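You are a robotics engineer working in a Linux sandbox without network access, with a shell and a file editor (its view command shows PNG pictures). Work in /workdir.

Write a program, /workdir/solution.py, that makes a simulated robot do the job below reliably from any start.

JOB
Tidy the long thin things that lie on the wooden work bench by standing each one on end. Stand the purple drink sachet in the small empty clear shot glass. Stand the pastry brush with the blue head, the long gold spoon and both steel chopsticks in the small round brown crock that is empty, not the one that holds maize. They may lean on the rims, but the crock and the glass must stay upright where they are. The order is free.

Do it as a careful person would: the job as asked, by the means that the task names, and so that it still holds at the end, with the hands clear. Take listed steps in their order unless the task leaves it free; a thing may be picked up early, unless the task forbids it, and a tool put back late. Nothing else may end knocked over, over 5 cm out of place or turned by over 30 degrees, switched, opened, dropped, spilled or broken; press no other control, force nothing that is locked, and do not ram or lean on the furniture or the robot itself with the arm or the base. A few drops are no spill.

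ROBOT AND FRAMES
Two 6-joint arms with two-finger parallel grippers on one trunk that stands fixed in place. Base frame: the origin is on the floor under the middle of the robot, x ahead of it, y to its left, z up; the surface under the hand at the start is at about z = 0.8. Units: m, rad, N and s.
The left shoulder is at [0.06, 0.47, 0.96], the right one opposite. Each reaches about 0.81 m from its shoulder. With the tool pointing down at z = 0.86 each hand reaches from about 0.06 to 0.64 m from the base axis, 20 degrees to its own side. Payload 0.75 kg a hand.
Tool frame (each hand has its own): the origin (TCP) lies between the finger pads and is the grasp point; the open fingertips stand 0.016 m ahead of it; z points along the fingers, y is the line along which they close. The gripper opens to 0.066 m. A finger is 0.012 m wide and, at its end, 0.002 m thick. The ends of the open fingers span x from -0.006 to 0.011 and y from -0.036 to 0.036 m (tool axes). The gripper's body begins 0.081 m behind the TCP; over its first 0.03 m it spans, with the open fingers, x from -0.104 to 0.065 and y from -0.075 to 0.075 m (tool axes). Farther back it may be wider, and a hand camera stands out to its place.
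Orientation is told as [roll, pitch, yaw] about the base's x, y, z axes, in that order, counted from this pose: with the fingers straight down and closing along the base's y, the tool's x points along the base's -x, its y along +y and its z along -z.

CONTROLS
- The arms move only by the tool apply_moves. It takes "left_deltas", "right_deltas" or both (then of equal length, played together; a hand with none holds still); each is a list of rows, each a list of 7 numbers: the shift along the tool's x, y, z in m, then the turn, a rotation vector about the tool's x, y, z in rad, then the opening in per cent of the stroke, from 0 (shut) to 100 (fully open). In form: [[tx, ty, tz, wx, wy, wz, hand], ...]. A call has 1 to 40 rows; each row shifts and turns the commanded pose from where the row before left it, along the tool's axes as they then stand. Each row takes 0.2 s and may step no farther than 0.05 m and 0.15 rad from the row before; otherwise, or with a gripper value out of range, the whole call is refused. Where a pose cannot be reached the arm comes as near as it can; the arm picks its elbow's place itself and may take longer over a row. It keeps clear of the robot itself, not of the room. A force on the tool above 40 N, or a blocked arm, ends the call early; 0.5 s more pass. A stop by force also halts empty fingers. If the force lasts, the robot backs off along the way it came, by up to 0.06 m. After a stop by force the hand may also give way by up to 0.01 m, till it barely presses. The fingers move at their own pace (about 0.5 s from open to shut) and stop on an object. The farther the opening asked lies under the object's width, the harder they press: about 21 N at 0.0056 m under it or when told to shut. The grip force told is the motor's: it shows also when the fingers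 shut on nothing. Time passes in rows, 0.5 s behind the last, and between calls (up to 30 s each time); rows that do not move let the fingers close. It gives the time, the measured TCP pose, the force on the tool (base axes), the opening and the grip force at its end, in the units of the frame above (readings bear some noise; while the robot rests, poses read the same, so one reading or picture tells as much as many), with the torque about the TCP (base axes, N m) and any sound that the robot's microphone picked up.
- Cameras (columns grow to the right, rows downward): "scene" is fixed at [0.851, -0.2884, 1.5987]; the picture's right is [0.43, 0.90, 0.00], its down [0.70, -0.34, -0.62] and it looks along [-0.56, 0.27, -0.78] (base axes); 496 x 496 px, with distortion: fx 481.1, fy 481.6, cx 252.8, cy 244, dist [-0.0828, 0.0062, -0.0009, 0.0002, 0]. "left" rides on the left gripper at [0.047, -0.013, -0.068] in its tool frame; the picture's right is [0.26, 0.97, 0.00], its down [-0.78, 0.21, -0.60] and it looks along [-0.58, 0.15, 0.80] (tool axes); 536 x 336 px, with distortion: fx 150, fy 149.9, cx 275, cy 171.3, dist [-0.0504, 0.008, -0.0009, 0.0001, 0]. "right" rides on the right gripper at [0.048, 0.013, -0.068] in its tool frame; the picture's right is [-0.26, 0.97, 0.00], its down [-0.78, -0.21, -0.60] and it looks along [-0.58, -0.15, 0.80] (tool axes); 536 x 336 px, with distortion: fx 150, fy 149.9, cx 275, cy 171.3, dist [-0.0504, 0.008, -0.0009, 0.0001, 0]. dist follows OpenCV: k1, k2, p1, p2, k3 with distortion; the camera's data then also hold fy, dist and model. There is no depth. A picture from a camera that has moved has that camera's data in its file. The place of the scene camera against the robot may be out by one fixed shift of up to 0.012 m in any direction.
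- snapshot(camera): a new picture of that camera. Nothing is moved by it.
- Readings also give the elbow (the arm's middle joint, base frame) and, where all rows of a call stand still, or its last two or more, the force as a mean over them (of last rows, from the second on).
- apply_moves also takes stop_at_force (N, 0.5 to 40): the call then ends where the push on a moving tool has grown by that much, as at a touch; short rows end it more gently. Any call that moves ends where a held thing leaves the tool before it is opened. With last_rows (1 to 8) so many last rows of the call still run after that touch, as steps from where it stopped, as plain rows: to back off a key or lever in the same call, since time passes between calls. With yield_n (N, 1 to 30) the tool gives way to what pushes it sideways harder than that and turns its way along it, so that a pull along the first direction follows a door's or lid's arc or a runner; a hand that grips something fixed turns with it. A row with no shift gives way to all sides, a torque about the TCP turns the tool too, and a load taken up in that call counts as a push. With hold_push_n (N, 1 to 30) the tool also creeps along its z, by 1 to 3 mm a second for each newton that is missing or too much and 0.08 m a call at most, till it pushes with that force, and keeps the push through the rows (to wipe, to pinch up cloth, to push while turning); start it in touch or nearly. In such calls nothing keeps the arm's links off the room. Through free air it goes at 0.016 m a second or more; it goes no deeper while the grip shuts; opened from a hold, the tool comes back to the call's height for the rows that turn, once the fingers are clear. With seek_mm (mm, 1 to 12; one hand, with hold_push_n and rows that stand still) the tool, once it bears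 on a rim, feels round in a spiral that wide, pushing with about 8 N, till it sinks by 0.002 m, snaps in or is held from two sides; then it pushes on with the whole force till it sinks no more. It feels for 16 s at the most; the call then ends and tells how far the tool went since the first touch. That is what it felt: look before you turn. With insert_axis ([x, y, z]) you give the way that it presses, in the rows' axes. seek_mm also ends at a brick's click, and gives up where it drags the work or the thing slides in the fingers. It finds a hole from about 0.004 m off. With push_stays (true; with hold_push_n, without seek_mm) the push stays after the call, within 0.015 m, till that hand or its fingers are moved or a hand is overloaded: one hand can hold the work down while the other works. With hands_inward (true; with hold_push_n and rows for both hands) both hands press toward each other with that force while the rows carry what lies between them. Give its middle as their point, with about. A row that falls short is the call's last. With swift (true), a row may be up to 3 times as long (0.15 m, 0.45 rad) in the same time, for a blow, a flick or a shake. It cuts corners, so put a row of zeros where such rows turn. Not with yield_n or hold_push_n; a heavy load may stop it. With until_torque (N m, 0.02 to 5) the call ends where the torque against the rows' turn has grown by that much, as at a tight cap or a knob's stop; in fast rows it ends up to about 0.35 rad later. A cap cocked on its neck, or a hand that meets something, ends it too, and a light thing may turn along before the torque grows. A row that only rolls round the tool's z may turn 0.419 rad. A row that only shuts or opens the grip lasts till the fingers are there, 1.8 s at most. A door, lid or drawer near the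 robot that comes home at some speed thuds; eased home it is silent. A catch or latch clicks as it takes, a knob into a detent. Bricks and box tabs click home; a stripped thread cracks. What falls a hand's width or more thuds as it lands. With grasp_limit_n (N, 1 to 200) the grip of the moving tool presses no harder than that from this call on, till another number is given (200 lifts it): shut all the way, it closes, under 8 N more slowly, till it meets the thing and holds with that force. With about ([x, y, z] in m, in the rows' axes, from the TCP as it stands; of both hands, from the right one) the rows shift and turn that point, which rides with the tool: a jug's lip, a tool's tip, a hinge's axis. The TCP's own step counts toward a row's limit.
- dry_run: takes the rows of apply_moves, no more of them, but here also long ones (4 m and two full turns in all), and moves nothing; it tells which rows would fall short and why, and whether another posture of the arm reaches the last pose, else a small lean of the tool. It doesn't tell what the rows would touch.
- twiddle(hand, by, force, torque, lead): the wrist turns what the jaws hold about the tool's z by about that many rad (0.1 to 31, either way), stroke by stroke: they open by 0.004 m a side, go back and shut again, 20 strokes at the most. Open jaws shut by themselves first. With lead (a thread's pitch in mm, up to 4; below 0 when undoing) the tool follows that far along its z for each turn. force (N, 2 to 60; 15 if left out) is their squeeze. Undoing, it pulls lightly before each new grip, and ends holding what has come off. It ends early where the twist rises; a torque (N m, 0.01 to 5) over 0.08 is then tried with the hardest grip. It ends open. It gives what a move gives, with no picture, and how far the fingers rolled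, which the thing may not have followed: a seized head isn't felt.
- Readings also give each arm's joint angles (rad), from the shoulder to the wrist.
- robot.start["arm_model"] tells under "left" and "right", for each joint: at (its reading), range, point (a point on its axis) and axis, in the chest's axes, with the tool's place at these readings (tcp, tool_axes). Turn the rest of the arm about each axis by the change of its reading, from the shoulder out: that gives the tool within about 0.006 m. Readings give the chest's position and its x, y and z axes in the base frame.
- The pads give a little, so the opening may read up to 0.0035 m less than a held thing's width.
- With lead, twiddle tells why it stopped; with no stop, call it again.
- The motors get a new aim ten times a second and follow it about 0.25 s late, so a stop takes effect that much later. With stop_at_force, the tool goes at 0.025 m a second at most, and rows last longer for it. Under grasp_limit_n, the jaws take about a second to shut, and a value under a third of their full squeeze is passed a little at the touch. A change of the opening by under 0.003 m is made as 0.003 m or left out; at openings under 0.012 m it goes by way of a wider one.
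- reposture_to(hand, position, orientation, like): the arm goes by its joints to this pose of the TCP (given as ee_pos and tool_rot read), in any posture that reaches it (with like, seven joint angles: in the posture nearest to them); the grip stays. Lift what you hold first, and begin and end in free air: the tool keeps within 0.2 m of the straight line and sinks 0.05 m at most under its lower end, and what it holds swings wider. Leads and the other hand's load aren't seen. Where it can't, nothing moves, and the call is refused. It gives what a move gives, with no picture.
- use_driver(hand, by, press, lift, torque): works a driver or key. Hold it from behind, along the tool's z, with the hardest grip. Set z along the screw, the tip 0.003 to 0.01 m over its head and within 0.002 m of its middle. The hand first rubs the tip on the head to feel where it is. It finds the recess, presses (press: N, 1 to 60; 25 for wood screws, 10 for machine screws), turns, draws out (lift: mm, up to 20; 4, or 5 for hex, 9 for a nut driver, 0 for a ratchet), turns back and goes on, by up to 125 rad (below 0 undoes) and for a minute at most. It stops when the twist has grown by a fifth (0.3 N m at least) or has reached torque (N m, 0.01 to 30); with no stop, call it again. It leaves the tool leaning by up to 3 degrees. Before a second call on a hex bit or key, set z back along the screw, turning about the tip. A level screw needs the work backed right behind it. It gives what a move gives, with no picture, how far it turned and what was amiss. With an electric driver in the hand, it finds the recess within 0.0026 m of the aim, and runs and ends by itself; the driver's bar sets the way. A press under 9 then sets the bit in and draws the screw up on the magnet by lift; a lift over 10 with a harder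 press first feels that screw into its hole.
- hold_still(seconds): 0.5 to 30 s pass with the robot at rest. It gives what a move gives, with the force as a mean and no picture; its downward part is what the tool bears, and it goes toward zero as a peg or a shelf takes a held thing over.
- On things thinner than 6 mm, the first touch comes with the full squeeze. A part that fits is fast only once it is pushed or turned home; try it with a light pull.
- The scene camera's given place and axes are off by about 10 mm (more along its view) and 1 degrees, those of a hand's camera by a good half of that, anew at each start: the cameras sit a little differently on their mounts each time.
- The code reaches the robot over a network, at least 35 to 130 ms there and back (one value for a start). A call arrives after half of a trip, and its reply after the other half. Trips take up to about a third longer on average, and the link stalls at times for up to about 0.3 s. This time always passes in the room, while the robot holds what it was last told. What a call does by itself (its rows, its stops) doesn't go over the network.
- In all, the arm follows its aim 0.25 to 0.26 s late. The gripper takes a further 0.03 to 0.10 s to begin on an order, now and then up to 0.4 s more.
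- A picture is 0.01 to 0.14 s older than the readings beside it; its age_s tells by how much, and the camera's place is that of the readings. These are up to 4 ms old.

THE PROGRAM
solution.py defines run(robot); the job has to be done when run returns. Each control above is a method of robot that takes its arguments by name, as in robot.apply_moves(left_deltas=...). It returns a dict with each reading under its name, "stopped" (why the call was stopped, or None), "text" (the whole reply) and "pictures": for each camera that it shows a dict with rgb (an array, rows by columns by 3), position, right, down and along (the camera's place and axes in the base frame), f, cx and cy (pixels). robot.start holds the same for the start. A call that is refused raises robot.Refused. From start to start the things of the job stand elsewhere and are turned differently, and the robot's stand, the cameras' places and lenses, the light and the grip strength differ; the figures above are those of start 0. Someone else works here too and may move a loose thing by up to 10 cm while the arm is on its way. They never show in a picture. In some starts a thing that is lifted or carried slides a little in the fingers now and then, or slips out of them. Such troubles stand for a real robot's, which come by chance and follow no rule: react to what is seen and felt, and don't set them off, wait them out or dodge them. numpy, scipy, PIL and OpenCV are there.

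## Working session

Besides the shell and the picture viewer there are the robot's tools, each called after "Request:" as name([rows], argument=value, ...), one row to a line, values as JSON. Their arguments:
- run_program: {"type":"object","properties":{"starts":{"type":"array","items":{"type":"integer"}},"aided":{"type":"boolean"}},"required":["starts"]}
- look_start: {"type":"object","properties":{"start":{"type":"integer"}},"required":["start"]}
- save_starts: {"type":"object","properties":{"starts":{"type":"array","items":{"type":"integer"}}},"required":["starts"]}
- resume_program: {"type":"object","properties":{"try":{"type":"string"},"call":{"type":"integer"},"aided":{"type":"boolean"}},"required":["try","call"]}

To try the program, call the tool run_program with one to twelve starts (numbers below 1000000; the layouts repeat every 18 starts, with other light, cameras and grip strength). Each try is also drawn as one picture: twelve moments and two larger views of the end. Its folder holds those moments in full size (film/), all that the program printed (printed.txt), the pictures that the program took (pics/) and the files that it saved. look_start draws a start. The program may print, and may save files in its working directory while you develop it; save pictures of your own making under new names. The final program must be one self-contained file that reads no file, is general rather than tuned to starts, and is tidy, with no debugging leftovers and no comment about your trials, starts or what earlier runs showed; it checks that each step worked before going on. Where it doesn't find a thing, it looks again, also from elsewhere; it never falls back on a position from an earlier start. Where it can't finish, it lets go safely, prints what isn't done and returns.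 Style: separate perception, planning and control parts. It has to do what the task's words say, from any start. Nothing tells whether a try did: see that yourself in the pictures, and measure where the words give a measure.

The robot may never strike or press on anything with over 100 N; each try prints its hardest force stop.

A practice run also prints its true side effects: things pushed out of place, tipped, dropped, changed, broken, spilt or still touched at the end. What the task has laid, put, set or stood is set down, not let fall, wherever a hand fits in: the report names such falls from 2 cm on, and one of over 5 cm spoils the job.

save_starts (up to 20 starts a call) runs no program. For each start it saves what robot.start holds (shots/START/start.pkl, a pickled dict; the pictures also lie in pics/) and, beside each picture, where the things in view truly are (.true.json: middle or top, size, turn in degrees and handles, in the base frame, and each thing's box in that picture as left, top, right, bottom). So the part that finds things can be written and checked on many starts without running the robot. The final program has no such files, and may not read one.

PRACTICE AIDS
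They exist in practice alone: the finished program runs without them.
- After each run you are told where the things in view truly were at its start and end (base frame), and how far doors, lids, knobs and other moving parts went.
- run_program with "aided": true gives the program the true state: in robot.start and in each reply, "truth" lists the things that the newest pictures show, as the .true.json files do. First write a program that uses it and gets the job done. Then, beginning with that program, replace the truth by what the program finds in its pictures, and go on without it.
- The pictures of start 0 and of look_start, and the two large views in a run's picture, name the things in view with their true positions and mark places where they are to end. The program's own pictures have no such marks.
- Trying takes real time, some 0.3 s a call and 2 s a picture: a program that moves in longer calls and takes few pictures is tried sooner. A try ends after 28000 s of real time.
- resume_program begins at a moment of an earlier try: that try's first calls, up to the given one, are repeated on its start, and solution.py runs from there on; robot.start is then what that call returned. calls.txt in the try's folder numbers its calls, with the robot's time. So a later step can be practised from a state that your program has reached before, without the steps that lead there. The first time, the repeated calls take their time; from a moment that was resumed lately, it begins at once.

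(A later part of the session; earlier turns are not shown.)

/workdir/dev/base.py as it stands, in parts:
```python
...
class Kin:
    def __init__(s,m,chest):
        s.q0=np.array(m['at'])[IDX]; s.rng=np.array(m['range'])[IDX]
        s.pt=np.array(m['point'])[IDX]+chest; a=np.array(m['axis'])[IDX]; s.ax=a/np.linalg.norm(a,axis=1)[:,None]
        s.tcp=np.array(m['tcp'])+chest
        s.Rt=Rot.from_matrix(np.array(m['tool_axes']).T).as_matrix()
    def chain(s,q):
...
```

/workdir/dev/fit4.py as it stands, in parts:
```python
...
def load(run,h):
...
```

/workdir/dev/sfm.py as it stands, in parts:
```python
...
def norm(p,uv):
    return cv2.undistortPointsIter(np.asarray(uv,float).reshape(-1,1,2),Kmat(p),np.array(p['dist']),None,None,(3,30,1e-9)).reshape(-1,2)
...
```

View /workdir/pics/a.png

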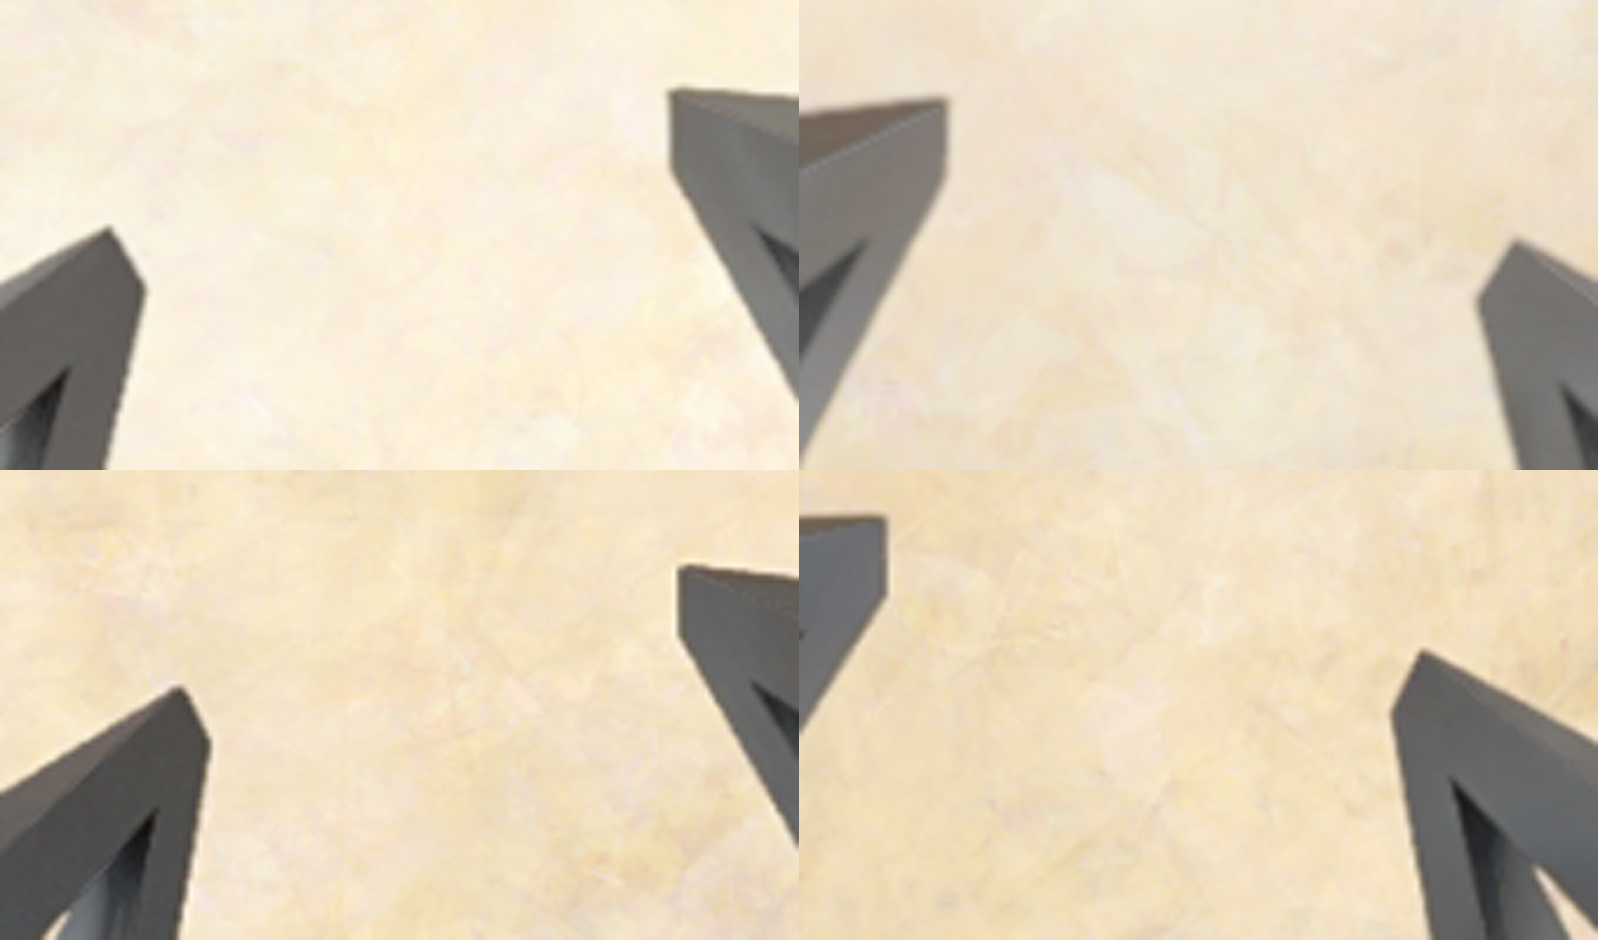

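```bash
cd /workdir; mkdir -p src; cat > src/p0_head.py <<'E'
"""Stand the long thin things on the bench on end: the sachet in the shot glass, the rest in the empty crock.

The file has four parts: kinematics, perception, planning and control.
"""
import itertools
from dataclasses import dataclass, field, replace

import cv2
import numpy as np
from scipy import ndimage, optimize, spatial
from scipy.spatial.transform import Rotation

HANDS = ("right", "left")
SIDE = {"right": -1.0, "left": 1.0}
BENCH_Z = 0.8
UP = np.array([0.0, 0.0, 1.0])
TOOL_DOWN = np.diag([-1.0, 1.0, -1.0])
STROKE = 0.066
TIP_Z = 0.016

E
cat > src/p1_kin.py <<'E'

# ----------------------------------------------------------------------------------------------------------------
# Kinematics
# ----------------------------------------------------------------------------------------------------------------

def unit(v):
    v = np.asarray(v, float)
    return v / np.linalg.norm(v, axis=-1, keepdims=True)


def heading(angle):
    """Level unit vectors with these bearings."""
    angle = np.asarray(angle, float)
    return np.stack([np.cos(angle), np.sin(angle), np.zeros_like(angle)], -1)


def wrap(angle):
    return (angle + np.pi) % (2 * np.pi) - np.pi


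def turn(vector):
    """Rotation matrices of rotation vectors."""
    return Rotation.from_rotvec(vector).as_matrix()


def turn_vector(matrix):
    return Rotation.from_matrix(matrix).as_rotvec()


def about(axis, angle):
    """Rotation matrices about the x (0), y (1) or z (2) axis."""
    angle = np.asarray(angle, float)
    i, j = (axis + 1) % 3, (axis + 2) % 3
    matrix = np.zeros(angle.shape + (3, 3))
    matrix[..., axis, axis] = 1.0
    matrix[..., i, i] = matrix[..., j, j] = np.cos(angle)
    matrix[..., j, i] = np.sin(angle)
    matrix[..., i, j] = -np.sin(angle)
    return matrix


def apply(matrices, vectors):
    return np.einsum("...ij,...j->...i", matrices, vectors)


class ArmModel:
    """Closed-form kinematics of one arm, for any batch of postures.

    A posture holds six angles: waist bearing, upper arm dip, elbow bend, forearm roll, wrist pitch, wrist roll.
    """

    JOINTS = [0, 1, 3, 4, 5, 6]
    WRIST_TO_TOOL = np.array([[0.0, 0.0, 1.0], [0.0, 1.0, 0.0], [-1.0, 0.0, 0.0]])

    def __init__(self, model, chest_place, chest_axes):
        points = np.array(model["point"])[self.JOINTS] @ chest_axes + chest_place
        axes = np.array(model["axis"])[self.JOINTS] @ chest_axes
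        tcp = np.array(model["tcp"]) @ chest_axes + chest_place
        tool = (np.array(model["tool_axes"]) @ chest_axes).T
        self.shoulder, elbow, wrist = points[1], points[2], points[4]
        self.upper = np.linalg.norm(elbow - self.shoulder)
        self.fore = np.linalg.norm(wrist - elbow)
        self.hand = np.linalg.norm(tcp - wrist)
        readings = np.array(model["at"])[self.JOINTS]
        posture = self.solve(tcp, tool, np.sign(readings[4]))
        self.sign = np.sign((self.joint_axes(posture)[1] * axes).sum(1))
        self.zero = posture - self.sign * readings
        self.limits = np.sort(self.zero[:, None] + self.sign[:, None] * np.array(model["range"])[self.JOINTS], 1)

    def posture(self, readings):
        return self.zero + self.sign * np.array(readings)[self.JOINTS]

    def readings(self, posture):
        return np.insert(self.sign * (posture - self.zero), 2, 0.0)

    def frames(self, q):
        """Elbow, wrist and TCP places, and the axes of the forearm and of the tool."""
        waist = about(2, q[..., 0])
        forearm = waist @ about(1, q[..., 1] + q[..., 2])
        elbow = self.shoulder + self.upper * (waist @ about(1, q[..., 1]))[..., 0]
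        wrist = elbow + self.fore * forearm[..., 0]
        tool = forearm @ about(0, q[..., 3]) @ about(1, q[..., 4]) @ about(0, q[..., 5]) @ self.WRIST_TO_TOOL
        return elbow, wrist, wrist + self.hand * tool[..., 2], forearm, tool

    def pose(self, q):
        _, _, tcp, _, tool = self.frames(q)
        return tcp, tool

    def joint_axes(self, q):
        """A point on each joint's axis, and the axis."""
        elbow, wrist, _, forearm, tool = self.frames(q)
        shoulder = np.broadcast_to(self.shoulder, wrist.shape)
        pitch = (forearm @ about(0, q[..., 3]))[..., 1]
        axes = [np.broadcast_to(UP, wrist.shape), forearm[..., 1], forearm[..., 1], forearm[..., 0], pitch, tool[..., 2]]
        return np.stack([shoulder, shoulder, elbow, wrist, wrist, wrist], -2), np.stack(axes, -2)

    def solve(self, tcp, tool, branch=1.0):
        """Elbow-up postures for tool poses, with the wrist pitch of the branch's sign. NaN where out of reach."""
        reach = tcp - self.hand * tool[..., 2] - self.shoulder
        length = np.linalg.norm(reach, axis=-1)
        bearing = np.arctan2(reach[..., 1], reach[..., 0])
        cosine = (length ** 2 - self.upper ** 2 - self.fore ** 2) / (2 * self.upper * self.fore)
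        bend = np.arccos(np.where(np.abs(cosine) <= 1.0, cosine, np.nan))
        dip = -np.arcsin(reach[..., 2] / length)
        dip = dip - np.arctan2(self.fore * np.sin(bend), self.upper + self.fore * np.cos(bend))
        forearm = about(2, bearing) @ about(1, dip + bend)
        m = np.swapaxes(forearm, -1, -2) @ tool @ self.WRIST_TO_TOOL.T
        pitch = branch * np.arccos(np.clip(m[..., 0, 0], -1.0, 1.0))
        fore_roll = np.arctan2(branch * m[..., 1, 0], -branch * m[..., 2, 0])
        wrist_roll = np.arctan2(branch * m[..., 0, 1], branch * m[..., 0, 2])
        return np.stack([bearing, dip, bend, fore_roll, pitch, wrist_roll], -1)

E
cat > src/p2_cam.py <<'E'

# ----------------------------------------------------------------------------------------------------------------
# Perception: cameras and their calibration
# ----------------------------------------------------------------------------------------------------------------

class Picture:
    """One picture with its camera. `place` and `axes` are the told pose until the calibration corrects them."""

    def __init__(self, data, hand, posture):
        self.rgb = np.ascontiguousarray(data["rgb"][..., :3], np.uint8)
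        self.hand, self.posture = hand, posture
        self.told_place = self.place = np.array(data["position"], float)
        axes = np.array([data["right"], data["down"], data["along"]], float).T
        self.told_axes = self.axes = Rotation.from_matrix(axes).as_matrix()
        self.focal = np.array([data["f"], data.get("fy", data["f"])], float)
        self.centre = np.array([data["cx"], data["cy"]], float) - 0.5
        self.dist = np.array(data.get("dist", np.zeros(5)), float)
        self.free = np.ones(self.rgb.shape[:2], bool)

    def pixels(self, local):
        """Pixels of points given in the camera's axes; far outside the picture for points that it can't show."""
        depth = np.maximum(local[..., 2], 1e-6)
        x, y = local[..., 0] / depth, local[..., 1] / depth
        r2 = x * x + y * y
        k1, k2, p1, p2, k3 = self.dist
        corner = 1.5 * ((np.array(self.rgb.shape[1::-1]) / 2 / self.focal) ** 2).sum()
        hidden = (r2 > corner) | (local[..., 2] < 0.005)
        r2 = np.minimum(r2, corner)
        gain = 1 + r2 * (k1 + r2 * (k2 + r2 * k3))
        bent = np.stack([x * gain + 2 * p1 * x * y + p2 * (r2 + 2 * x * x),
                         y * gain + p1 * (r2 + 2 * y * y) + 2 * p2 * x * y], -1)
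        return np.where(hidden[..., None], -1e4, bent * self.focal + self.centre)

    def project(self, points):
        return self.pixels((points - self.place) @ self.axes)

    def local_rays(self, pixels):
        matrix = np.array([[self.focal[0], 0, self.centre[0]], [0, self.focal[1], self.centre[1]], [0, 0, 1]])
        flat = cv2.undistortPointsIter(np.asarray(pixels, float).reshape(-1, 1, 2), matrix, self.dist, None, None,
                                       (cv2.TERM_CRITERIA_COUNT, 20, 0)).reshape(-1, 2)
        return unit(np.c_[flat, np.ones(len(flat))])

    def on_level(self, pixels, z):
        """Where the pixels' rays meet the level plane at height z."""
        rays = self.local_rays(pixels) @ self.axes.T
        return self.place + rays * ((z - self.place[2]) / np.minimum(rays[:, 2:], -1e-6))


def sample(image, pixels, outside=0.0):
    """Bilinear samples of an image at an array of (column, row) pairs."""
    flat = pixels.reshape(-1, 2).astype(np.float32)
    width = 1024
    padded = np.zeros((-(-len(flat) // width) * width, 2), np.float32)
    padded[:len(flat)] = flat
    values = cv2.remap(image, padded.reshape(-1, width, 2), None, cv2.INTER_LINEAR,
                       borderMode=cv2.BORDER_CONSTANT, borderValue=(outside,) * 4)
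    return values.reshape((-1,) + image.shape[2:])[:len(flat)].reshape(pixels.shape[:-1] + image.shape[2:])


def finger_distance(pictures):
    """Signed distance in pixels to the open fingers' outline: the part that stays dark in one hand's pictures."""
    zoom = 3
    bright = np.percentile([p.rgb.max(2) for p in pictures], 70, axis=0).astype(np.float32)
    low, high = np.percentile(bright[90:220, 170:380], [8, 75])
    big = cv2.resize(bright, None, fx=zoom, fy=zoom, interpolation=cv2.INTER_CUBIC)
    parts, _ = ndimage.label(big < (low + high) / 2)
    at_bottom = np.unique(parts[-zoom:])
    fingers = np.isin(parts, at_bottom[at_bottom > 0])
    distance = np.where(fingers, 0.5 - ndimage.distance_transform_edt(fingers),
                        ndimage.distance_transform_edt(~fingers) - 0.5) / zoom
    return cv2.resize(distance.astype(np.float32), bright.shape[::-1], interpolation=cv2.INTER_AREA)


def keypoints(picture):
    """Rays (camera axes) and descriptors of a picture's SIFT points."""
    grey = cv2.resize(cv2.cvtColor(picture.rgb, cv2.COLOR_RGB2GRAY), None, fx=2, fy=2, interpolation=cv2.INTER_CUBIC)
    mask = cv2.resize(cv2.erode(picture.free.astype(np.uint8), np.ones((7, 7), np.uint8)), grey.shape[::-1])
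    points, descriptors = cv2.SIFT_create(contrastThreshold=0.015).detectAndCompute(grey, mask)
    if descriptors is None:
        return np.zeros((0, 3)), np.zeros((0, 128), np.float32)
    small = np.array([p.size < 16 for p in points])
    pixels = (np.array([p.pt for p in points]) - 0.75) / 2
    return picture.local_rays(pixels[small]), np.sqrt(descriptors / descriptors.sum(1, keepdims=True))[small]


def match_keypoints(first, second, keys_a, keys_b, gate):
    """Pairs of rays that look alike and lie within `gate` rad of each other's epipolar plane."""
    (rays_a, looks_a), (rays_b, looks_b) = keys_a, keys_b
    if min(len(rays_a), len(rays_b)) < 10 or np.linalg.norm(second.place - first.place) < 0.02:
        return np.zeros((0, 3)), np.zeros((0, 3))
    a, b = (rays_a @ first.axes.T).astype(np.float32), (rays_b @ second.axes.T).astype(np.float32)
    base = unit(second.place - first.place).astype(np.float32)
    normals = unit(np.cross(base, a)).astype(np.float32)
    likeness = looks_a @ looks_b.T
    likeness[(np.abs(normals @ b.T) > gate) | ((a @ base)[:, None] < (b @ base)[None] - gate)] = 0
    rows, best = np.arange(len(a)), likeness.argmax(1)
    top = likeness[rows, best]
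    mutual = likeness.argmax(0)[best] == rows
    likeness[rows, best] = 0
    good = mutual & (top > 0.88) & (1 - top < 0.55 * (1 - likeness.max(1)))
    return rays_a[good], rays_b[best[good]]


class Calibration:
    """Each arm's joint offsets and the true seat of its camera, found from the pictures themselves.

    It fits the points that several pictures share, the height of the bench top and the outline of the fingertips.
    """

    SPREAD = np.r_[0.005, 0.005, 0.006, 0.03, 0.03, 0.03, [0.006] * 3, [0.008] * 3]

    def __init__(self, arms, mounts):
        self.arms, self.mounts = arms, mounts
        self.values = {hand: np.zeros(12) for hand in HANDS}
        self.fingers = {}

    def offsets(self, hand):
        return self.values[hand][:6]

    def mount(self, hand, values=None):
        """The camera's place and axes in the tool frame."""
        values = self.values[hand] if values is None else values
        place, axes = self.mounts[hand]
        return place + axes @ values[6:9], axes @ turn(values[9:12])

    def camera_poses(self, hand, postures, places, axes, values):
        points, joint_axes = self.arms[hand].joint_axes(postures)
        places, axes = places + axes @ values[6:9], axes @ turn(values[9:12])
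        for joint in range(5, -1, -1):
            shift = turn(joint_axes[:, joint] * values[joint])
            places, axes = points[:, joint] + apply(shift, places - points[:, joint]), shift @ axes
        return places, axes

    def correct(self, picture):
        places, axes = self.camera_poses(picture.hand, picture.posture[None], picture.told_place[None],
                                         picture.told_axes[None], self.values[picture.hand])
        picture.place, picture.axes = places[0], axes[0]
        if picture.hand in self.fingers:
            picture.free = self.fingers[picture.hand] > 2.5
        return picture

    def fit(self, pictures):
        """Calibrates from pictures taken with open fingers. Returns how many matched points agree with the result."""
        for hand in HANDS:
            self.fingers[hand] = finger_distance([p for p in pictures if p.hand == hand])
        keys = [keypoints(self.correct(p)) for p in pictures]
        agreeing = 0
        for gate, scales, use_bench in ((0.15, (6, 4, 3, 2, 1.5, 1, 1), False), (0.02, (1.5, 1, 1, 0.7, 0.5, 0.5), True)):
            found = [(i, j) + match_keypoints(pictures[i], pictures[j], keys[i], keys[j], gate)
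                     for i, j in itertools.combinations(range(len(pictures)), 2)]
            matches = (np.concatenate([np.full(len(a), i) for i, _, a, _ in found]),
                       np.concatenate([np.full(len(a), j) for _, j, a, _ in found]),
                       np.concatenate([a for _, _, a, _ in found]), np.concatenate([b for _, _, _, b in found]))
            agreeing = self._adjust(pictures, matches, scales, use_bench)
            for picture in pictures:
                self.correct(picture)
        return agreeing

    def _errors(self, x, pictures, matches):
        """Errors in pixels: off the epipolar plane, off the bench plane, off the fingers' outline."""
        places, axes, outline = np.zeros((len(pictures), 3)), np.zeros((len(pictures), 3, 3)), []
        for hand, values in zip(HANDS, x.reshape(2, 12)):
            own = [k for k, p in enumerate(pictures) if p.hand == hand]
            told = [np.array([getattr(pictures[k], name) for k in own]) for name in ("posture", "told_place", "told_axes")]
            places[own], axes[own] = self.camera_poses(hand, *told, values)
            place, mount_axes = self.mount(hand, values)
            pixels = pictures[own[0]].pixels((FINGER_OUTLINE - place) @ mount_axes)
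            outline.append(ndimage.map_coordinates(self.fingers[hand], pixels.T[::-1], order=1, mode="nearest"))
        i, j, rays_a, rays_b = matches
        a, b, base = apply(axes[i], rays_a), apply(axes[j], rays_b), places[j] - places[i]
        normal_a, normal_b = np.cross(base, a), np.cross(base, b)
        focal = pictures[0].focal[0]
        epipolar = focal * (normal_a * b).sum(1) / np.sqrt((normal_a ** 2).sum(1) + (normal_b ** 2).sum(1))
        far_a = (BENCH_Z - places[i, 2]) / np.minimum(a[:, 2], -0.01)
        far_b = (BENCH_Z - places[j, 2]) / np.minimum(b[:, 2], -0.01)
        gap = far_a[:, None] * a - far_b[:, None] * b - base
        along = unit(base[:, :2] + 1e-9)
        slant = np.hypot(far_a ** 2 / (places[i, 2] - BENCH_Z), far_b ** 2 / (places[j, 2] - BENCH_Z))
        bench = np.where(np.maximum(far_a, far_b) < 0.55, focal * (gap[:, :2] * along).sum(1) / slant, 100.0)
        return epipolar, bench, np.concatenate(outline)

    def _adjust(self, pictures, matches, scales, use_bench):
        """Gauss-Newton steps with a robust weight whose scale shrinks from step to step."""
        x = np.concatenate([self.values[hand] for hand in HANDS])
        spread = np.tile(self.SPREAD, 2)
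        for scale in scales:
            epipolar, bench, outline = self._errors(x, pictures, matches)
            fits = 1 / (1 + (epipolar / scale) ** 2) ** 2
            weights = np.r_[fits, use_bench * fits / (1 + (bench / scale) ** 2) ** 2, np.full(len(outline), FINGER_WEIGHT)]
            errors = np.r_[epipolar, bench, outline]
            slopes = np.array([(np.concatenate(self._errors(x + step, pictures, matches)) - errors) / 1e-5
                               for step in 1e-5 * np.eye(len(x))])
            x = x - np.linalg.solve((slopes * weights) @ slopes.T + np.diag(spread ** -2.0),
                                    slopes @ (weights * errors) + x / spread ** 2)
        self.values = dict(zip(HANDS, x.reshape(2, 12)))
        return int((np.abs(self._errors(x, pictures, matches)[0]) < 0.5).sum())

FINGER_OUTLINE = np.array([[0.0,0.033,0.016]])
FINGER_WEIGHT = 0.0
E
cat > dev/build.sh <<'E'
#!/bin/bash
cd /workdir; cat src/p*.py > dev/main.py
E
chmod +x dev/build.sh; dev/build.sh
cat > dev/t_cal.py <<'E'
import sys,pickle,time; sys.path.insert(0,'/workdir/dev')
from main import *
np.set_printoptions(precision=2,suppress=True,linewidth=170)
def setup(s):
    arms={h:ArmModel(s['arm_model'][h],np.array(s['chest position']),np.array(s['chest axes'])) for h in HANDS}
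    mounts={}
    for h in HANDS:
        p=Picture(s['pictures'][h],h,None); t=np.array(s[h+'_ee_pos']); R=Rotation.from_euler('xyz',s[h+'_tool_rot']).as_matrix()@TOOL_DOWN
        mounts[h]=(R.T@(p.place-t),R.T@p.axes)
    return arms,Calibration(arms,mounts)
def loadlog(run,sel=slice(None)):
    s,log=pickle.load(open(f'/workdir/runs/{run}/log.pkl','rb'))
    arms,cal=setup(s)
    pics=[]
    for h in HANDS: pics+=[Picture(l['pic'],h,arms[h].posture(l['r'][h+'_joint angles'])) for l in log if l['h']==h][sel]
    return s,log,arms,cal,pics
if __name__=='__main__':
    for run in sys.argv[1:]:
        for k,sel in enumerate((slice(0,11),slice(11,22))):
            s,log,arms,cal,pics=loadlog(run,sel)
            if k==0:
                for h in HANDS:
                    a=arms[h]; print(a.sign,a.zero,a.upper,a.fore,a.hand,a.shoulder); 
                    print(max(np.abs(a.pose(a.posture(l['r'][h+'_joint angles']))[0]-l['r'][h+'_ee_pos']).max() for l in log if l['h']==h))
                print(a.limits)
            t=time.time(); n=cal.fit(pics); print(run,n,time.time()-t)
            for h in HANDS: v=cal.values[h]; print(h,np.degrees(v[:6]),v[6:9]*1000,np.degrees(v[9:]))
            pickle.dump((cal.values,cal.fingers,cal.mounts),open(f'/workdir/runs/{run}/cal{k}.pkl','wb'))
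E
python3 dev/t_cal.py 004_start0 005_start0 004_start21 005_start6
```

```text
[1. 1. 1. 1. 1. 1.] [-0.   -1.38 -0.2  -0.   -0.    0.  ] 0.3058314078050192 0.30001423299570307 0.1998202191971573 [ 0.06 -0.47  0.96]
0.000793096117869041
[-1.  1.  1. -1.  1. -1.] [-0.   -1.38 -0.2   0.   -0.   -0.  ] 0.30589241572814446 0.299985632989315 0.1997281652646917 [0.06 0.47 0.96]
0.0008572485765803162
[[-3.05  3.05]
 [-3.19 -0.15]
 [-0.16  2.91]
 [-3.05  3.06]
 [-1.83  2.2 ]
 [-3.06  3.05]]
004_start0 4030 8.954395055770874
right [-0.61 -0.27  0.27  1.79 -1.24 -0.67] [ 2.03 -1.77 12.88] [ 0.48 -0.24 -0.24]
left [ 0.29 -0.1  -0.12 -1.31 -0.98  1.19] [-3.04 -4.   12.93] [0.1  0.1  0.19]
004_start0 4674 8.099861860275269
right [-0.63 -0.11  0.15  1.82 -1.24 -0.71] [ 1.67 -1.7  13.54] [ 0.55 -0.22 -0.23]
left [ 0.39 -0.09 -0.16 -1.33 -0.93  1.28] [-2.78 -5.25 13.11] [0.07 0.04 0.17]
[1. 1. 1. 1. 1. 1.] [-0.   -1.38 -0.2  -0.   -0.    0.  ] 0.3058314078050192 0.30001423299570307 0.1998202191971573 [ 0.06 -0.47  0.96]
0.0010761316783771124
[-1.  1.  1. -1.  1. -1.] [-0.   -1.38 -0.2   0.   -0.   -0.  ] 0.30589241572814446 0.299985632989315 0.1997281652646917 [0.06 0.47 0.96]
0.0008379017802277455
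[[-3.05  3.05]
 [-3.19 -0.15]
 [-0.16  2.91]
 [-3.05  3.06]
 [-1.83  2.2 ]
 [-3.06  3.05]]
005_start0 3073 8.435756921768188
right [-0.49 -0.06  0.05  1.81 -1.21 -0.74] [ 1.43 -1.63 10.97] [ 0.5  -0.24 -0.24]
left [ 0.36 -0.1  -0.25 -1.33 -0.86  1.25] [-2.96 -4.17 12.1 ] [0.08 0.1  0.2 ]
005_start0 4550 9.890135288238525
right [-0.57 -0.25  0.21  1.82 -1.29 -0.7 ] [ 2.26 -2.01 12.35] [ 0.51 -0.27 -0.26]
left [ 0.41 -0.05 -0.22 -1.31 -0.91  1.25] [-2.2  -5.31 12.37] [0.05 0.03 0.15]
[1. 1. 1. 1. 1. 1.] [ 0.   -1.37 -0.2  -0.   -0.    0.  ] 0.30584219787334765 0.2999732988117442 0.19981774195501256 [ 0.06 -0.47  0.96]
0.0007357899851736516
[-1.  1.  1. -1.  1. -1.] [-0.   -1.38 -0.2   0.   -0.   -0.  ] 0.3058239035785136 0.3000419970604115 0.19972415978043315 [0.06 0.47 0.96]
0.000737250862933303
[[-3.05  3.05]
 [-3.19 -0.15]
 [-0.16  2.91]
 [-3.05  3.05]
 [-1.83  2.2 ]
 [-3.06  3.05]]
004_start21 5253 14.683915376663208
right [-1.15 -0.08  0.16  2.1   0.4  -0.43] [-0.4  -5.78 -1.16] [-0.05 -0.15 -0.14]
left [-0.54 -0.03  0.09  0.15 -1.98 -0.24] [ 0.64  4.7  -2.38] [ 0.45 -0.45 -0.36]
004_start21 5974 16.4472336769104
right [-1.13  0.    0.23  2.09  0.38 -0.41] [-0.22 -5.19 -1.14] [-0.01 -0.16 -0.14]
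left [-0.7  -0.04  0.18  0.14 -1.96 -0.24] [-0.97  3.35 -2.12] [ 0.35 -0.36 -0.28]
[1. 1. 1. 1. 1. 1.] [ 0.   -1.38 -0.2  -0.   -0.    0.  ] 0.3058173637974143 0.2999992999991833 0.19971264356569915 [ 0.06 -0.47  0.96]
0.0007912047580507231
[-1.  1.  1. -1.  1. -1.] [-0.   -1.38 -0.2   0.   -0.   -0.  ] 0.30580745576260876 0.3000386308460962 0.19972453529799486 [0.06 0.47 0.96]
0.0009164520160138689
[[-3.05  3.05]
 [-3.19 -0.15]
 [-0.16  2.91]
 [-3.05  3.06]
 [-1.83  2.2 ]
 [-3.06  3.05]]
005_start6 5698 17.798057317733765
right [-0.54 -0.07 -0.72  2.7   1.87  0.14] [-2.24 -0.26  3.28] [0.08 0.11 0.12]
left [-0.1  -0.19 -0.05  0.75  1.56  0.07] [6.7  2.97 6.57] [-0.05 -0.17 -0.16]
005_start6 7253 21.606077909469604
right [-0.81 -0.21 -0.6   2.69  1.96 -0.01] [-4.2   0.67  3.05] [0.14 0.22 0.21]
left [-0.22 -0.48  0.13  0.83  1.46  0.07] [6.88 2.32 6.81] [-0.04 -0.24 -0.2 ]
```

```bash
cd /workdir; cat > dev/t_fing.py <<'E'
from t_cal import *
data=[]
for run in ['004_start0','005_start0','004_start21','005_start6']:
    s,log,arms,cal,pics=loadlog(run,slice(0,1))
    for k in (0,1):
        vals,fing,mounts=pickle.load(open(f'/workdir/runs/{run}/cal{k}.pkl','rb'))
        for h,p in zip(HANDS,pics): data.append((run,h,p,cal.mount(h,vals[h]),fing[h]))
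def outline(g):
    xa,xb,ka,kb,ky,y0,z0=g
    pts=[]
    for s in (-1,1):
        pts+=[(xb+(xa-xb)*t,s*y0,z0) for t in (.25,.5,.75)]
        pts+=[(xb-kb*d,s*y0,z0-d) for d in (.005,.012,.02)]
        pts+=[(xa+ka*d,s*(y0+0.002+ky*d),z0-d) for d in (.005,.012,.02)]
    return np.array(pts)
def res(g): return np.array([ndimage.map_coordinates(f,p.pixels((outline(g)-m[0])@m[1]).T[::-1],order=1) for run,h,p,m,f in data])
g0=np.array([.008,-.003,.2,.2,.3,.033,.016])
for pri in ([1,1,1,1,1,1e-5,1e-5],[1,1,1,1,1,1,1]):
    o=optimize.least_squares(lambda g:np.r_[res(g).ravel(),(g-g0)/np.array(pri)],g0,x_scale=[.001,.001,.05,.05,.05,.001,.001],diff_step=1e-3); np.set_printoptions(precision=4); print(o.x); np.set_printoptions(precision=1); print(res(o.x))
ims=[]
for run,h,p,m,f in data[::4]+data[1::4]:
    im=cv2.resize(np.clip(f*30+128,0,255).astype(np.uint8)[100:220,190:360],None,fx=2.3,fy=2.3); im=cv2.cvtColor(im,8)
    for u in p.pixels((outline(o.x)-m[0])@m[1]): cv2.circle(im,tuple(((u-[190,100]+.5)*2.3-.5).round().astype(int)),1,(0,0,255),-1)
    ims.append(im)
cv2.imwrite('pics/a.png',np.vstack([np.hstack(ims[:4]),np.hstack(ims[4:])]))
E
python3 dev/t_fing.py
```

```text
[-0.0046 -0.0006  1.0106  0.2061 -0.5548  0.0329  0.016 ]
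[[  1.3   2.2   3.2   0.1  -0.1  -0.5  -0.9  -4.   -4.2   0.8   1.4   2.1   0.4   1.    1.6   0.3   3.2   9.7]
 [  0.6   1.    1.5  -0.1   0.6   1.4   0.1   4.   11.4   0.9   1.4   2.2  -1.3  -1.4  -2.3  -2.4  -4.8  -1.6]
 [  1.8   2.5   3.5   0.3   0.1  -0.1  -0.8  -3.9  -4.2  -0.3   0.4   1.   -0.5  -0.1   0.5  -0.8   1.3   8.3]
 [  0.9   1.5   2.2   0.5   1.1   2.2   0.6   3.8  11.1   0.8   1.6   2.6  -0.6  -0.9  -2.1  -1.8  -6.3  -4.3]
 [  3.3   4.2   5.2   2.1   2.    2.1   1.2  -1.8  -3.3   1.    1.7   2.4   0.8   1.5   2.2   0.6   3.4  10.1]
 [  0.8   1.4   2.    0.3   1.1   1.9   0.5   4.4  11.8   1.4   2.1   2.9  -0.7  -0.8  -1.3  -1.8  -4.4  -2.7]
 [  1.3   2.2   3.2   0.1  -0.   -0.3  -1.   -4.3  -4.8   1.4   2.1   2.8   1.4   1.9   2.6   1.    3.8  10.8]
 [  0.4   0.9   1.4  -0.9   0.5   1.5  -0.    2.9   9.8   2.2   3.    4.    0.8   0.6   0.4  -0.5  -4.6  -5.6]
 [ -0.1   0.5   1.2  -1.1  -1.3  -1.2  -1.8  -3.4  -4.1   0.8   1.3   1.8   0.8   1.3   2.3   0.9   3.9   9.8]
 [ -0.7  -0.3   0.1  -1.2  -0.8  -0.3  -1.2   2.4   8.2   2.1   2.6   3.3   0.9   0.8   0.4   0.   -0.2   0.4]
 [  0.    0.3   0.8  -1.5  -1.5  -1.5  -2.1  -3.2  -3.6  97.1  96.9  96.7  98.4 100.8 105.   97.5  93.8  88.6]
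 [  1.4   1.9   2.5   1.2   1.8   2.6   1.2   4.9  11.1  -0.3   0.5   1.3  -1.3  -1.4  -1.9  -2.1  -3.4  -1.9]
 [ -2.3  -1.6  -0.9  -3.3  -3.3  -3.7  -4.   -5.5  -3.6   2.5   3.1   3.8   2.2   2.7   3.6   2.1   4.7  10.3]
 [  0.6   1.4   2.2  -0.    0.2   0.5  -0.4   1.4   5.6   1.1   1.7   2.5   0.1  -0.   -0.1  -0.7  -1.4  -0.6]
 [  0.2   0.7   1.5  -0.6  -0.8  -0.9  -1.4  -2.   -1.6  -0.4   0.2   0.6  -1.   -0.5  -0.6  -1.    1.5   6.2]
 [  1.    1.9   2.6   0.2   0.2   0.5  -0.    1.1   5.3   0.6   1.4   2.3  -0.1   0.    0.2  -0.9  -2.8  -1.1]]
[ 0.0013  0.0046  0.8567  0.0617 -0.3225  0.0281  0.0112]
[[ 3.3  3.5  3.7 -0.6 -2.2 -4.4 -2.1 -6.5 -1.7  7.2  7.2  7.3  5.2  5.3  5.4  3.9  5.2  7.3]
 [ 7.7  7.7  7.8  5.8  5.1  5.7  4.6  6.3  9.5  3.2  3.2  3.2 -2.  -4.6 -7.  -2.7 -6.5  1.6]
 [ 3.5  3.6  4.  -0.3 -1.9 -4.  -1.9 -6.4 -1.6  5.2  5.1  5.4  3.7  4.1  4.   1.8  3.6  5.7]
 [ 7.6  7.6  7.9  6.1  6.2  6.5  4.6  6.1  9.   2.1  2.1  2.7 -2.  -3.6 -6.5 -3.9 -8.8 -1.4]
 [ 5.3  5.6  5.8  1.5  0.2 -1.6  0.2 -3.9 -3.2  7.3  7.3  7.4  5.4  5.7  5.8  4.1  5.5  7.8]
 [ 8.   7.9  7.9  6.   5.8  6.2  4.8  6.7  9.9  3.7  3.6  3.6 -1.5 -3.8 -6.2 -2.2 -7.   0.2]
 [ 3.   3.1  3.5 -0.6 -2.2 -4.3 -2.4 -6.8 -2.4  7.7  7.8  8.   6.1  6.3  6.6  4.6  5.9  8.4]
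 [ 6.6  6.8  7.2  5.5  5.   5.3  3.9  5.1  7.7  3.5  3.6  4.1 -0.4 -1.8 -4.2 -2.4 -7.6 -2.6]
 [ 2.5  2.5  2.6 -0.5 -1.6 -2.8 -1.8 -4.9 -4.6  6.7  6.8  6.8  5.6  6.2  6.6  4.4  5.9  8.3]
 [ 5.3  5.2  5.1  3.3  2.7  2.7  2.7  4.3  6.9  5.2  5.2  5.3  1.8 -0.3 -1.8  1.1 -1.   1.5]
 [ 2.6  2.7  2.7 -0.8 -2.  -3.1 -1.6 -4.6 -3.5 91.2 91.  90.8 92.3 94.4 98.1 93.3 91.9 90. ]
 [ 7.5  7.4  7.4  5.9  5.8  6.2  5.1  7.  10.   2.2  2.2  2.2 -1.3 -2.6 -4.4 -1.9 -4.7  0.5]
 [ 0.3  0.4  0.5 -2.7 -3.9 -5.5 -3.9 -6.6 -1.6  8.4  8.3  8.3  6.3  6.5  6.6  5.3  6.4  8.1]
 [ 6.4  6.3  6.3  3.2  2.1  1.4  2.4  2.3  1.8  4.2  4.3  4.4  1.  -0.4 -1.9 -0.  -2.1 -1.5]
 [ 3.4  3.5  3.5  0.1 -1.  -2.5 -0.6 -2.9 -2.1  5.5  5.4  5.3  3.   2.7  2.3  2.2  2.8  3.6]
 [ 6.1  6.   6.1  3.2  2.5  1.6  2.1  1.9  1.6  2.8  3.1  3.6  0.4 -0.4 -1.3 -1.2 -2.9 -2.6]]
```

View /workdir/pics/a.png

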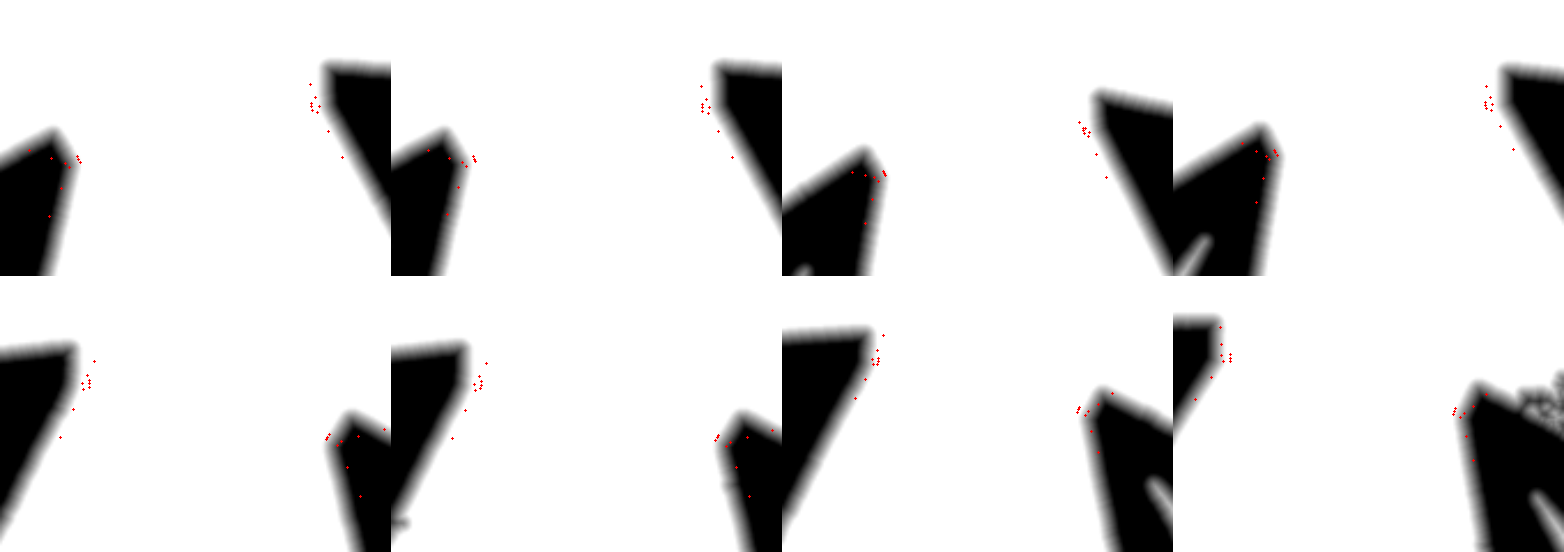

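```bash
cd /workdir; cat > dev/t_fing2.py <<'E'
from t_cal import *
ims=[]
for run in ['004_start0','005_start0','004_start21','005_start6']:
    for k,sel in enumerate((slice(0,11),slice(11,22))):
        s,log,arms,cal,pics=loadlog(run,sel)
        vals,fing,mounts=pickle.load(open(f'/workdir/runs/{run}/cal{k}.pkl','rb'))
        for h in HANDS:
            P=[p for p in pics if p.hand==h]
            b=np.percentile([p.rgb.max(2) for p in P],70,axis=0)
            f=fing[h]; m=cal.mount(h,vals[h])
            ims.append(np.hstack([b[80:230,160:390],np.clip(f*30+128,0,255)[80:230,160:390]]).astype(np.uint8))
            big=cv2.resize(f,None,fx=4,fy=4)<0; big[:]&=np.pad(np.ones((420,760),bool),((380,336*4-800),(720,536*4-1480)))
            out=[]
            for c in cv2.findContours(big.astype(np.uint8),cv2.RETR_EXTERNAL,cv2.CHAIN_APPROX_NONE)[0]:
                for u in (cv2.approxPolyDP(c,5,True)[:,0]+.5)/4-.5:
                    if 183<u[0]<367 and 97<u[1]<195:
                        d=m[1]@P[0].local_rays(u)[0]; X=m[0]+d*(0.016-m[0][2])/d[2]; out.append(X[:2]*1000)
            print(run,k,h,np.array(sorted(out,key=lambda v:(v[1]>0,v[0]))).ravel())
cv2.imwrite('pics/a.png',np.vstack([np.hstack(ims[i:i+4]) for i in range(0,16,4)]))
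E
python3 dev/t_fing2.py
```

```text
004_start0 0 right [ -0.99 -33.58   8.62 -33.51  -2.88  33.79   2.71  32.93   8.81  33.45]
004_start0 0 left [ -2.71 -33.51   7.7  -33.49  -2.32  33.72   6.75  33.66]
004_start0 1 right [ -0.54 -33.61   8.64 -33.72  -0.54  32.24   8.81  32.77]
004_start0 1 left [ -1.29 -33.33   9.06 -33.55  -0.56  32.88   8.21  32.93]
005_start0 0 right [ -0.2  -34.77   9.04 -34.82  -1.44  33.44   9.24  33.6 ]
005_start0 0 left [ -1.58 -33.37   8.17 -33.72  -1.74  33.87   7.26  34.05]
005_start0 1 right [ -0.31 -33.24   8.98 -33.36   0.69  33.23   9.19  33.84]
005_start0 1 left [-40.19 -46.17 -32.61 -44.53  -5.11 -33.84   0.42 -32.61   9.39 -33.17  -0.66  33.87   8.53  33.72]
004_start21 0 right [ -1.34 -32.77   7.13 -32.77   8.17 -34.31  -1.05  33.28   9.18  33.83]
004_start21 0 left [ -1.83 -32.45   7.61 -32.84 -20.15  68.76  -2.18  34.76   6.99  34.44]
004_start21 1 right [ -1.53 -32.89   6.74 -32.98   7.4  -34.7 ]
004_start21 1 left [ -0.87 -33.64   8.67 -34.49 -21.71  68.04 -19.95  68.11  -1.77  32.75   8.29  32.32]
005_start6 0 right [ -1.75 -31.15   7.47 -30.72   8.48 -32.34  -1.27  34.32   8.51  35.04]
005_start6 0 left [ -1.65 -33.3    8.64 -33.92  -2.25  33.99   0.99  70.44   3.74  60.35   4.52  67.73   4.64  56.95   5.83  57.68   6.64  63.54   6.74  45.57   7.25  60.67   7.35  62.48
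   7.79  60.5    8.11  56.03   8.35  33.     9.02  34.16  10.46  46.41  10.69  55.82  11.77  50.51  17.31  53.42]
005_start6 1 right [ -1.6  -33.04   7.11 -32.86   8.12 -34.49  -1.08  32.59   8.1   33.31]
005_start6 1 left [-53.94 -50.12  -0.8  -33.15   9.3  -33.63 -21.85  68.75  -0.75  32.8    9.05  32.81]
```

View /workdir/pics/a.png

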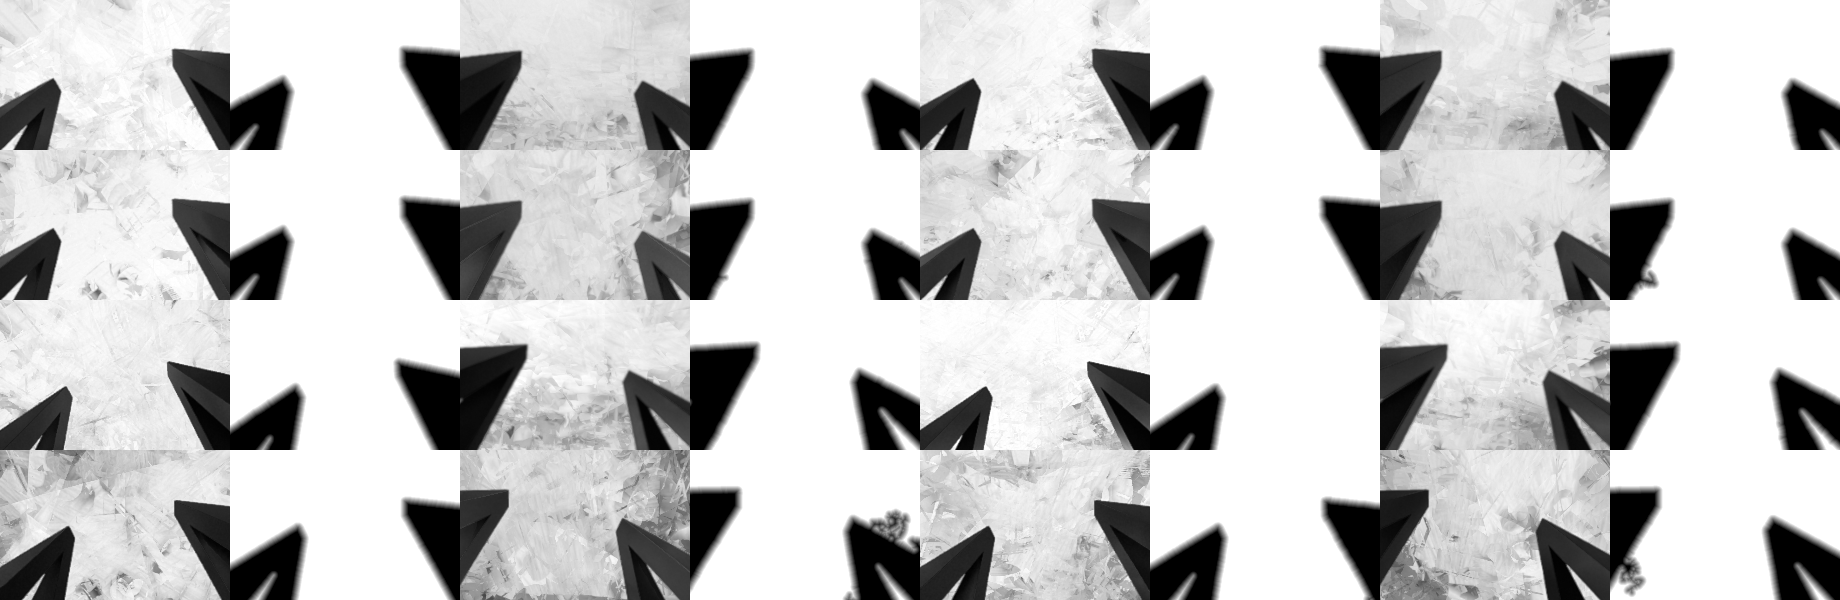

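```bash
cd /workdir; python3 - <<'E'
import re
s=open('src/p2_cam.py').read()
s=s.replace("""for p in pictures], 70, axis=0)""","""for p in pictures], 85, axis=0)""")
s=s.replace("""    parts, _ = ndimage.label(big < (low + high) / 2)
    at_bottom = np.unique(parts[-zoom:])
    fingers = np.isin(parts, at_bottom[at_bottom > 0])
""","""    parts, _ = ndimage.label(big < (low + high) / 2)
    large = np.flatnonzero(np.bincount(parts.ravel()) > 0.01 * parts.size)
    fingers = np.isin(parts, large[large > 0])
""")
open('src/p2_cam.py','w').write(s)
s=open('dev/t_fing.py').read()
s=s.replace("s,log,arms,cal,pics=loadlog(run,slice(0,1))","s,log,arms,cal,pics=loadlog(run,slice(0,22)); FD={h:finger_distance([p for p in pics if p.hand==h]) for h in HANDS}; pics=pics[::22]").replace("fing[h]))","FD[h]))")
s=s.replace("g0=np.array([.008,-.003,.2,.2,.3,.033,.016])","g0=np.array([.0084,-.0013,.1,.2,.3,.033,.016])").replace("([1,1,1,1,1,1e-5,1e-5],[1,1,1,1,1,1,1])","([1,1,1,1,1,1e-5,1e-5],)")
s=s.replace("(.005,.012,.02)","(.004,.009,.014)")
open('dev/t_fing.py','w').write(s)
E
dev/build.sh; python3 dev/t_fing.py
```

```text
[ 0.0086 -0.0009  0.2063  0.1982  0.4142  0.033   0.016 ]
[[ 0.4  0.3  0.3  0.2  0.1 -0.2 -0.1 -0.4 -0.4  0.1  0.1  0.1  0.2  0.6  1.  -0.5 -0.6 -0.8]
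 [ 0.1  0.   0.3 -0.2  0.1  0.5  1.5  1.6  1.6  0.6  0.6  0.5 -1.2 -1.5 -1.8  2.   2.2  2.3]
 [ 0.5  0.4  0.4  0.4  0.2 -0.1 -0.1 -0.3 -0.4 -1.  -0.9 -1.  -0.7 -0.4 -0.1 -0.2 -0.  -0. ]
 [-0.1 -0.4 -0.2  0.3  0.8  1.1 -0.7 -0.8 -1.  -0.2 -0.2 -0.4 -0.5 -0.6 -1.1  0.1  0.1  0.1]
 [ 2.2  2.1  2.2  2.2  2.   1.7 -1.4 -1.6 -1.7  0.1  0.5  0.4  0.6  1.   1.4 -1.5 -1.5 -1.7]
 [ 0.2  0.4  0.5  0.1  0.4  0.8  0.5  0.5  0.5  1.   1.   1.1 -0.6 -0.7 -1.1  1.2  1.2  1.5]
 [ 0.2  0.   0.1  0.3  0.1 -0.1 -0.8 -0.9 -1.   0.6  1.   0.9  1.1  1.5  2.  -1.5 -1.6 -1.8]
 [-0.9 -1.  -0.8 -0.3  0.3  0.3 -1.4 -1.4 -1.7  0.7  0.8  0.8  0.7  0.7  0.3 -0.9 -1.  -0.8]
 [-0.5 -0.5 -0.3 -1.1 -1.2 -1.3  0.7  1.   0.9  0.2  0.1  0.3  0.7  1.1  1.5 -0.6 -0.8 -0.8]
 [-1.4 -1.1 -1.1 -1.4 -1.3 -1.   1.9  2.3  2.1  1.5  1.4  1.4  0.7  0.6  0.5  1.1  1.   0.9]
 [-0.3 -0.1 -0.1 -1.5 -1.5 -1.6  1.5  1.8  1.8  0.4  0.3  0.6  0.6  1.   1.3  0.1  0.1  0.2]
 [ 0.7  1.   1.   1.1  1.4  1.9 -0.1  0.1 -0.3 -1.  -1.1 -1.2 -1.1 -1.2 -1.5  0.5  0.5  0.5]
 [-3.2 -3.3 -2.7 -3.1 -3.4 -3.7  1.4  1.5  1.6  2.1  2.2  2.4  2.   2.5  3.  -0.3 -0.5 -0.4]
 [-0.1  0.2  0.  -0.1 -0.   0.2  0.1  0.2  0.  -0.  -0.1 -0.1  0.1  0.1 -0.1 -0.3 -0.4 -0.6]
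 [-0.3 -0.3 -0.4 -0.7 -0.7 -0.8  1.1  1.   1.  -0.6 -0.5 -0.4 -0.9 -0.5 -0.3  1.4  1.6  1.7]
 [-0.3 -0.3 -0.3  0.2  0.3  0.5 -1.  -0.9 -1.2 -0.4 -0.5 -0.6  0.4  0.2  0.1 -1.3 -1.4 -1.6]]
```

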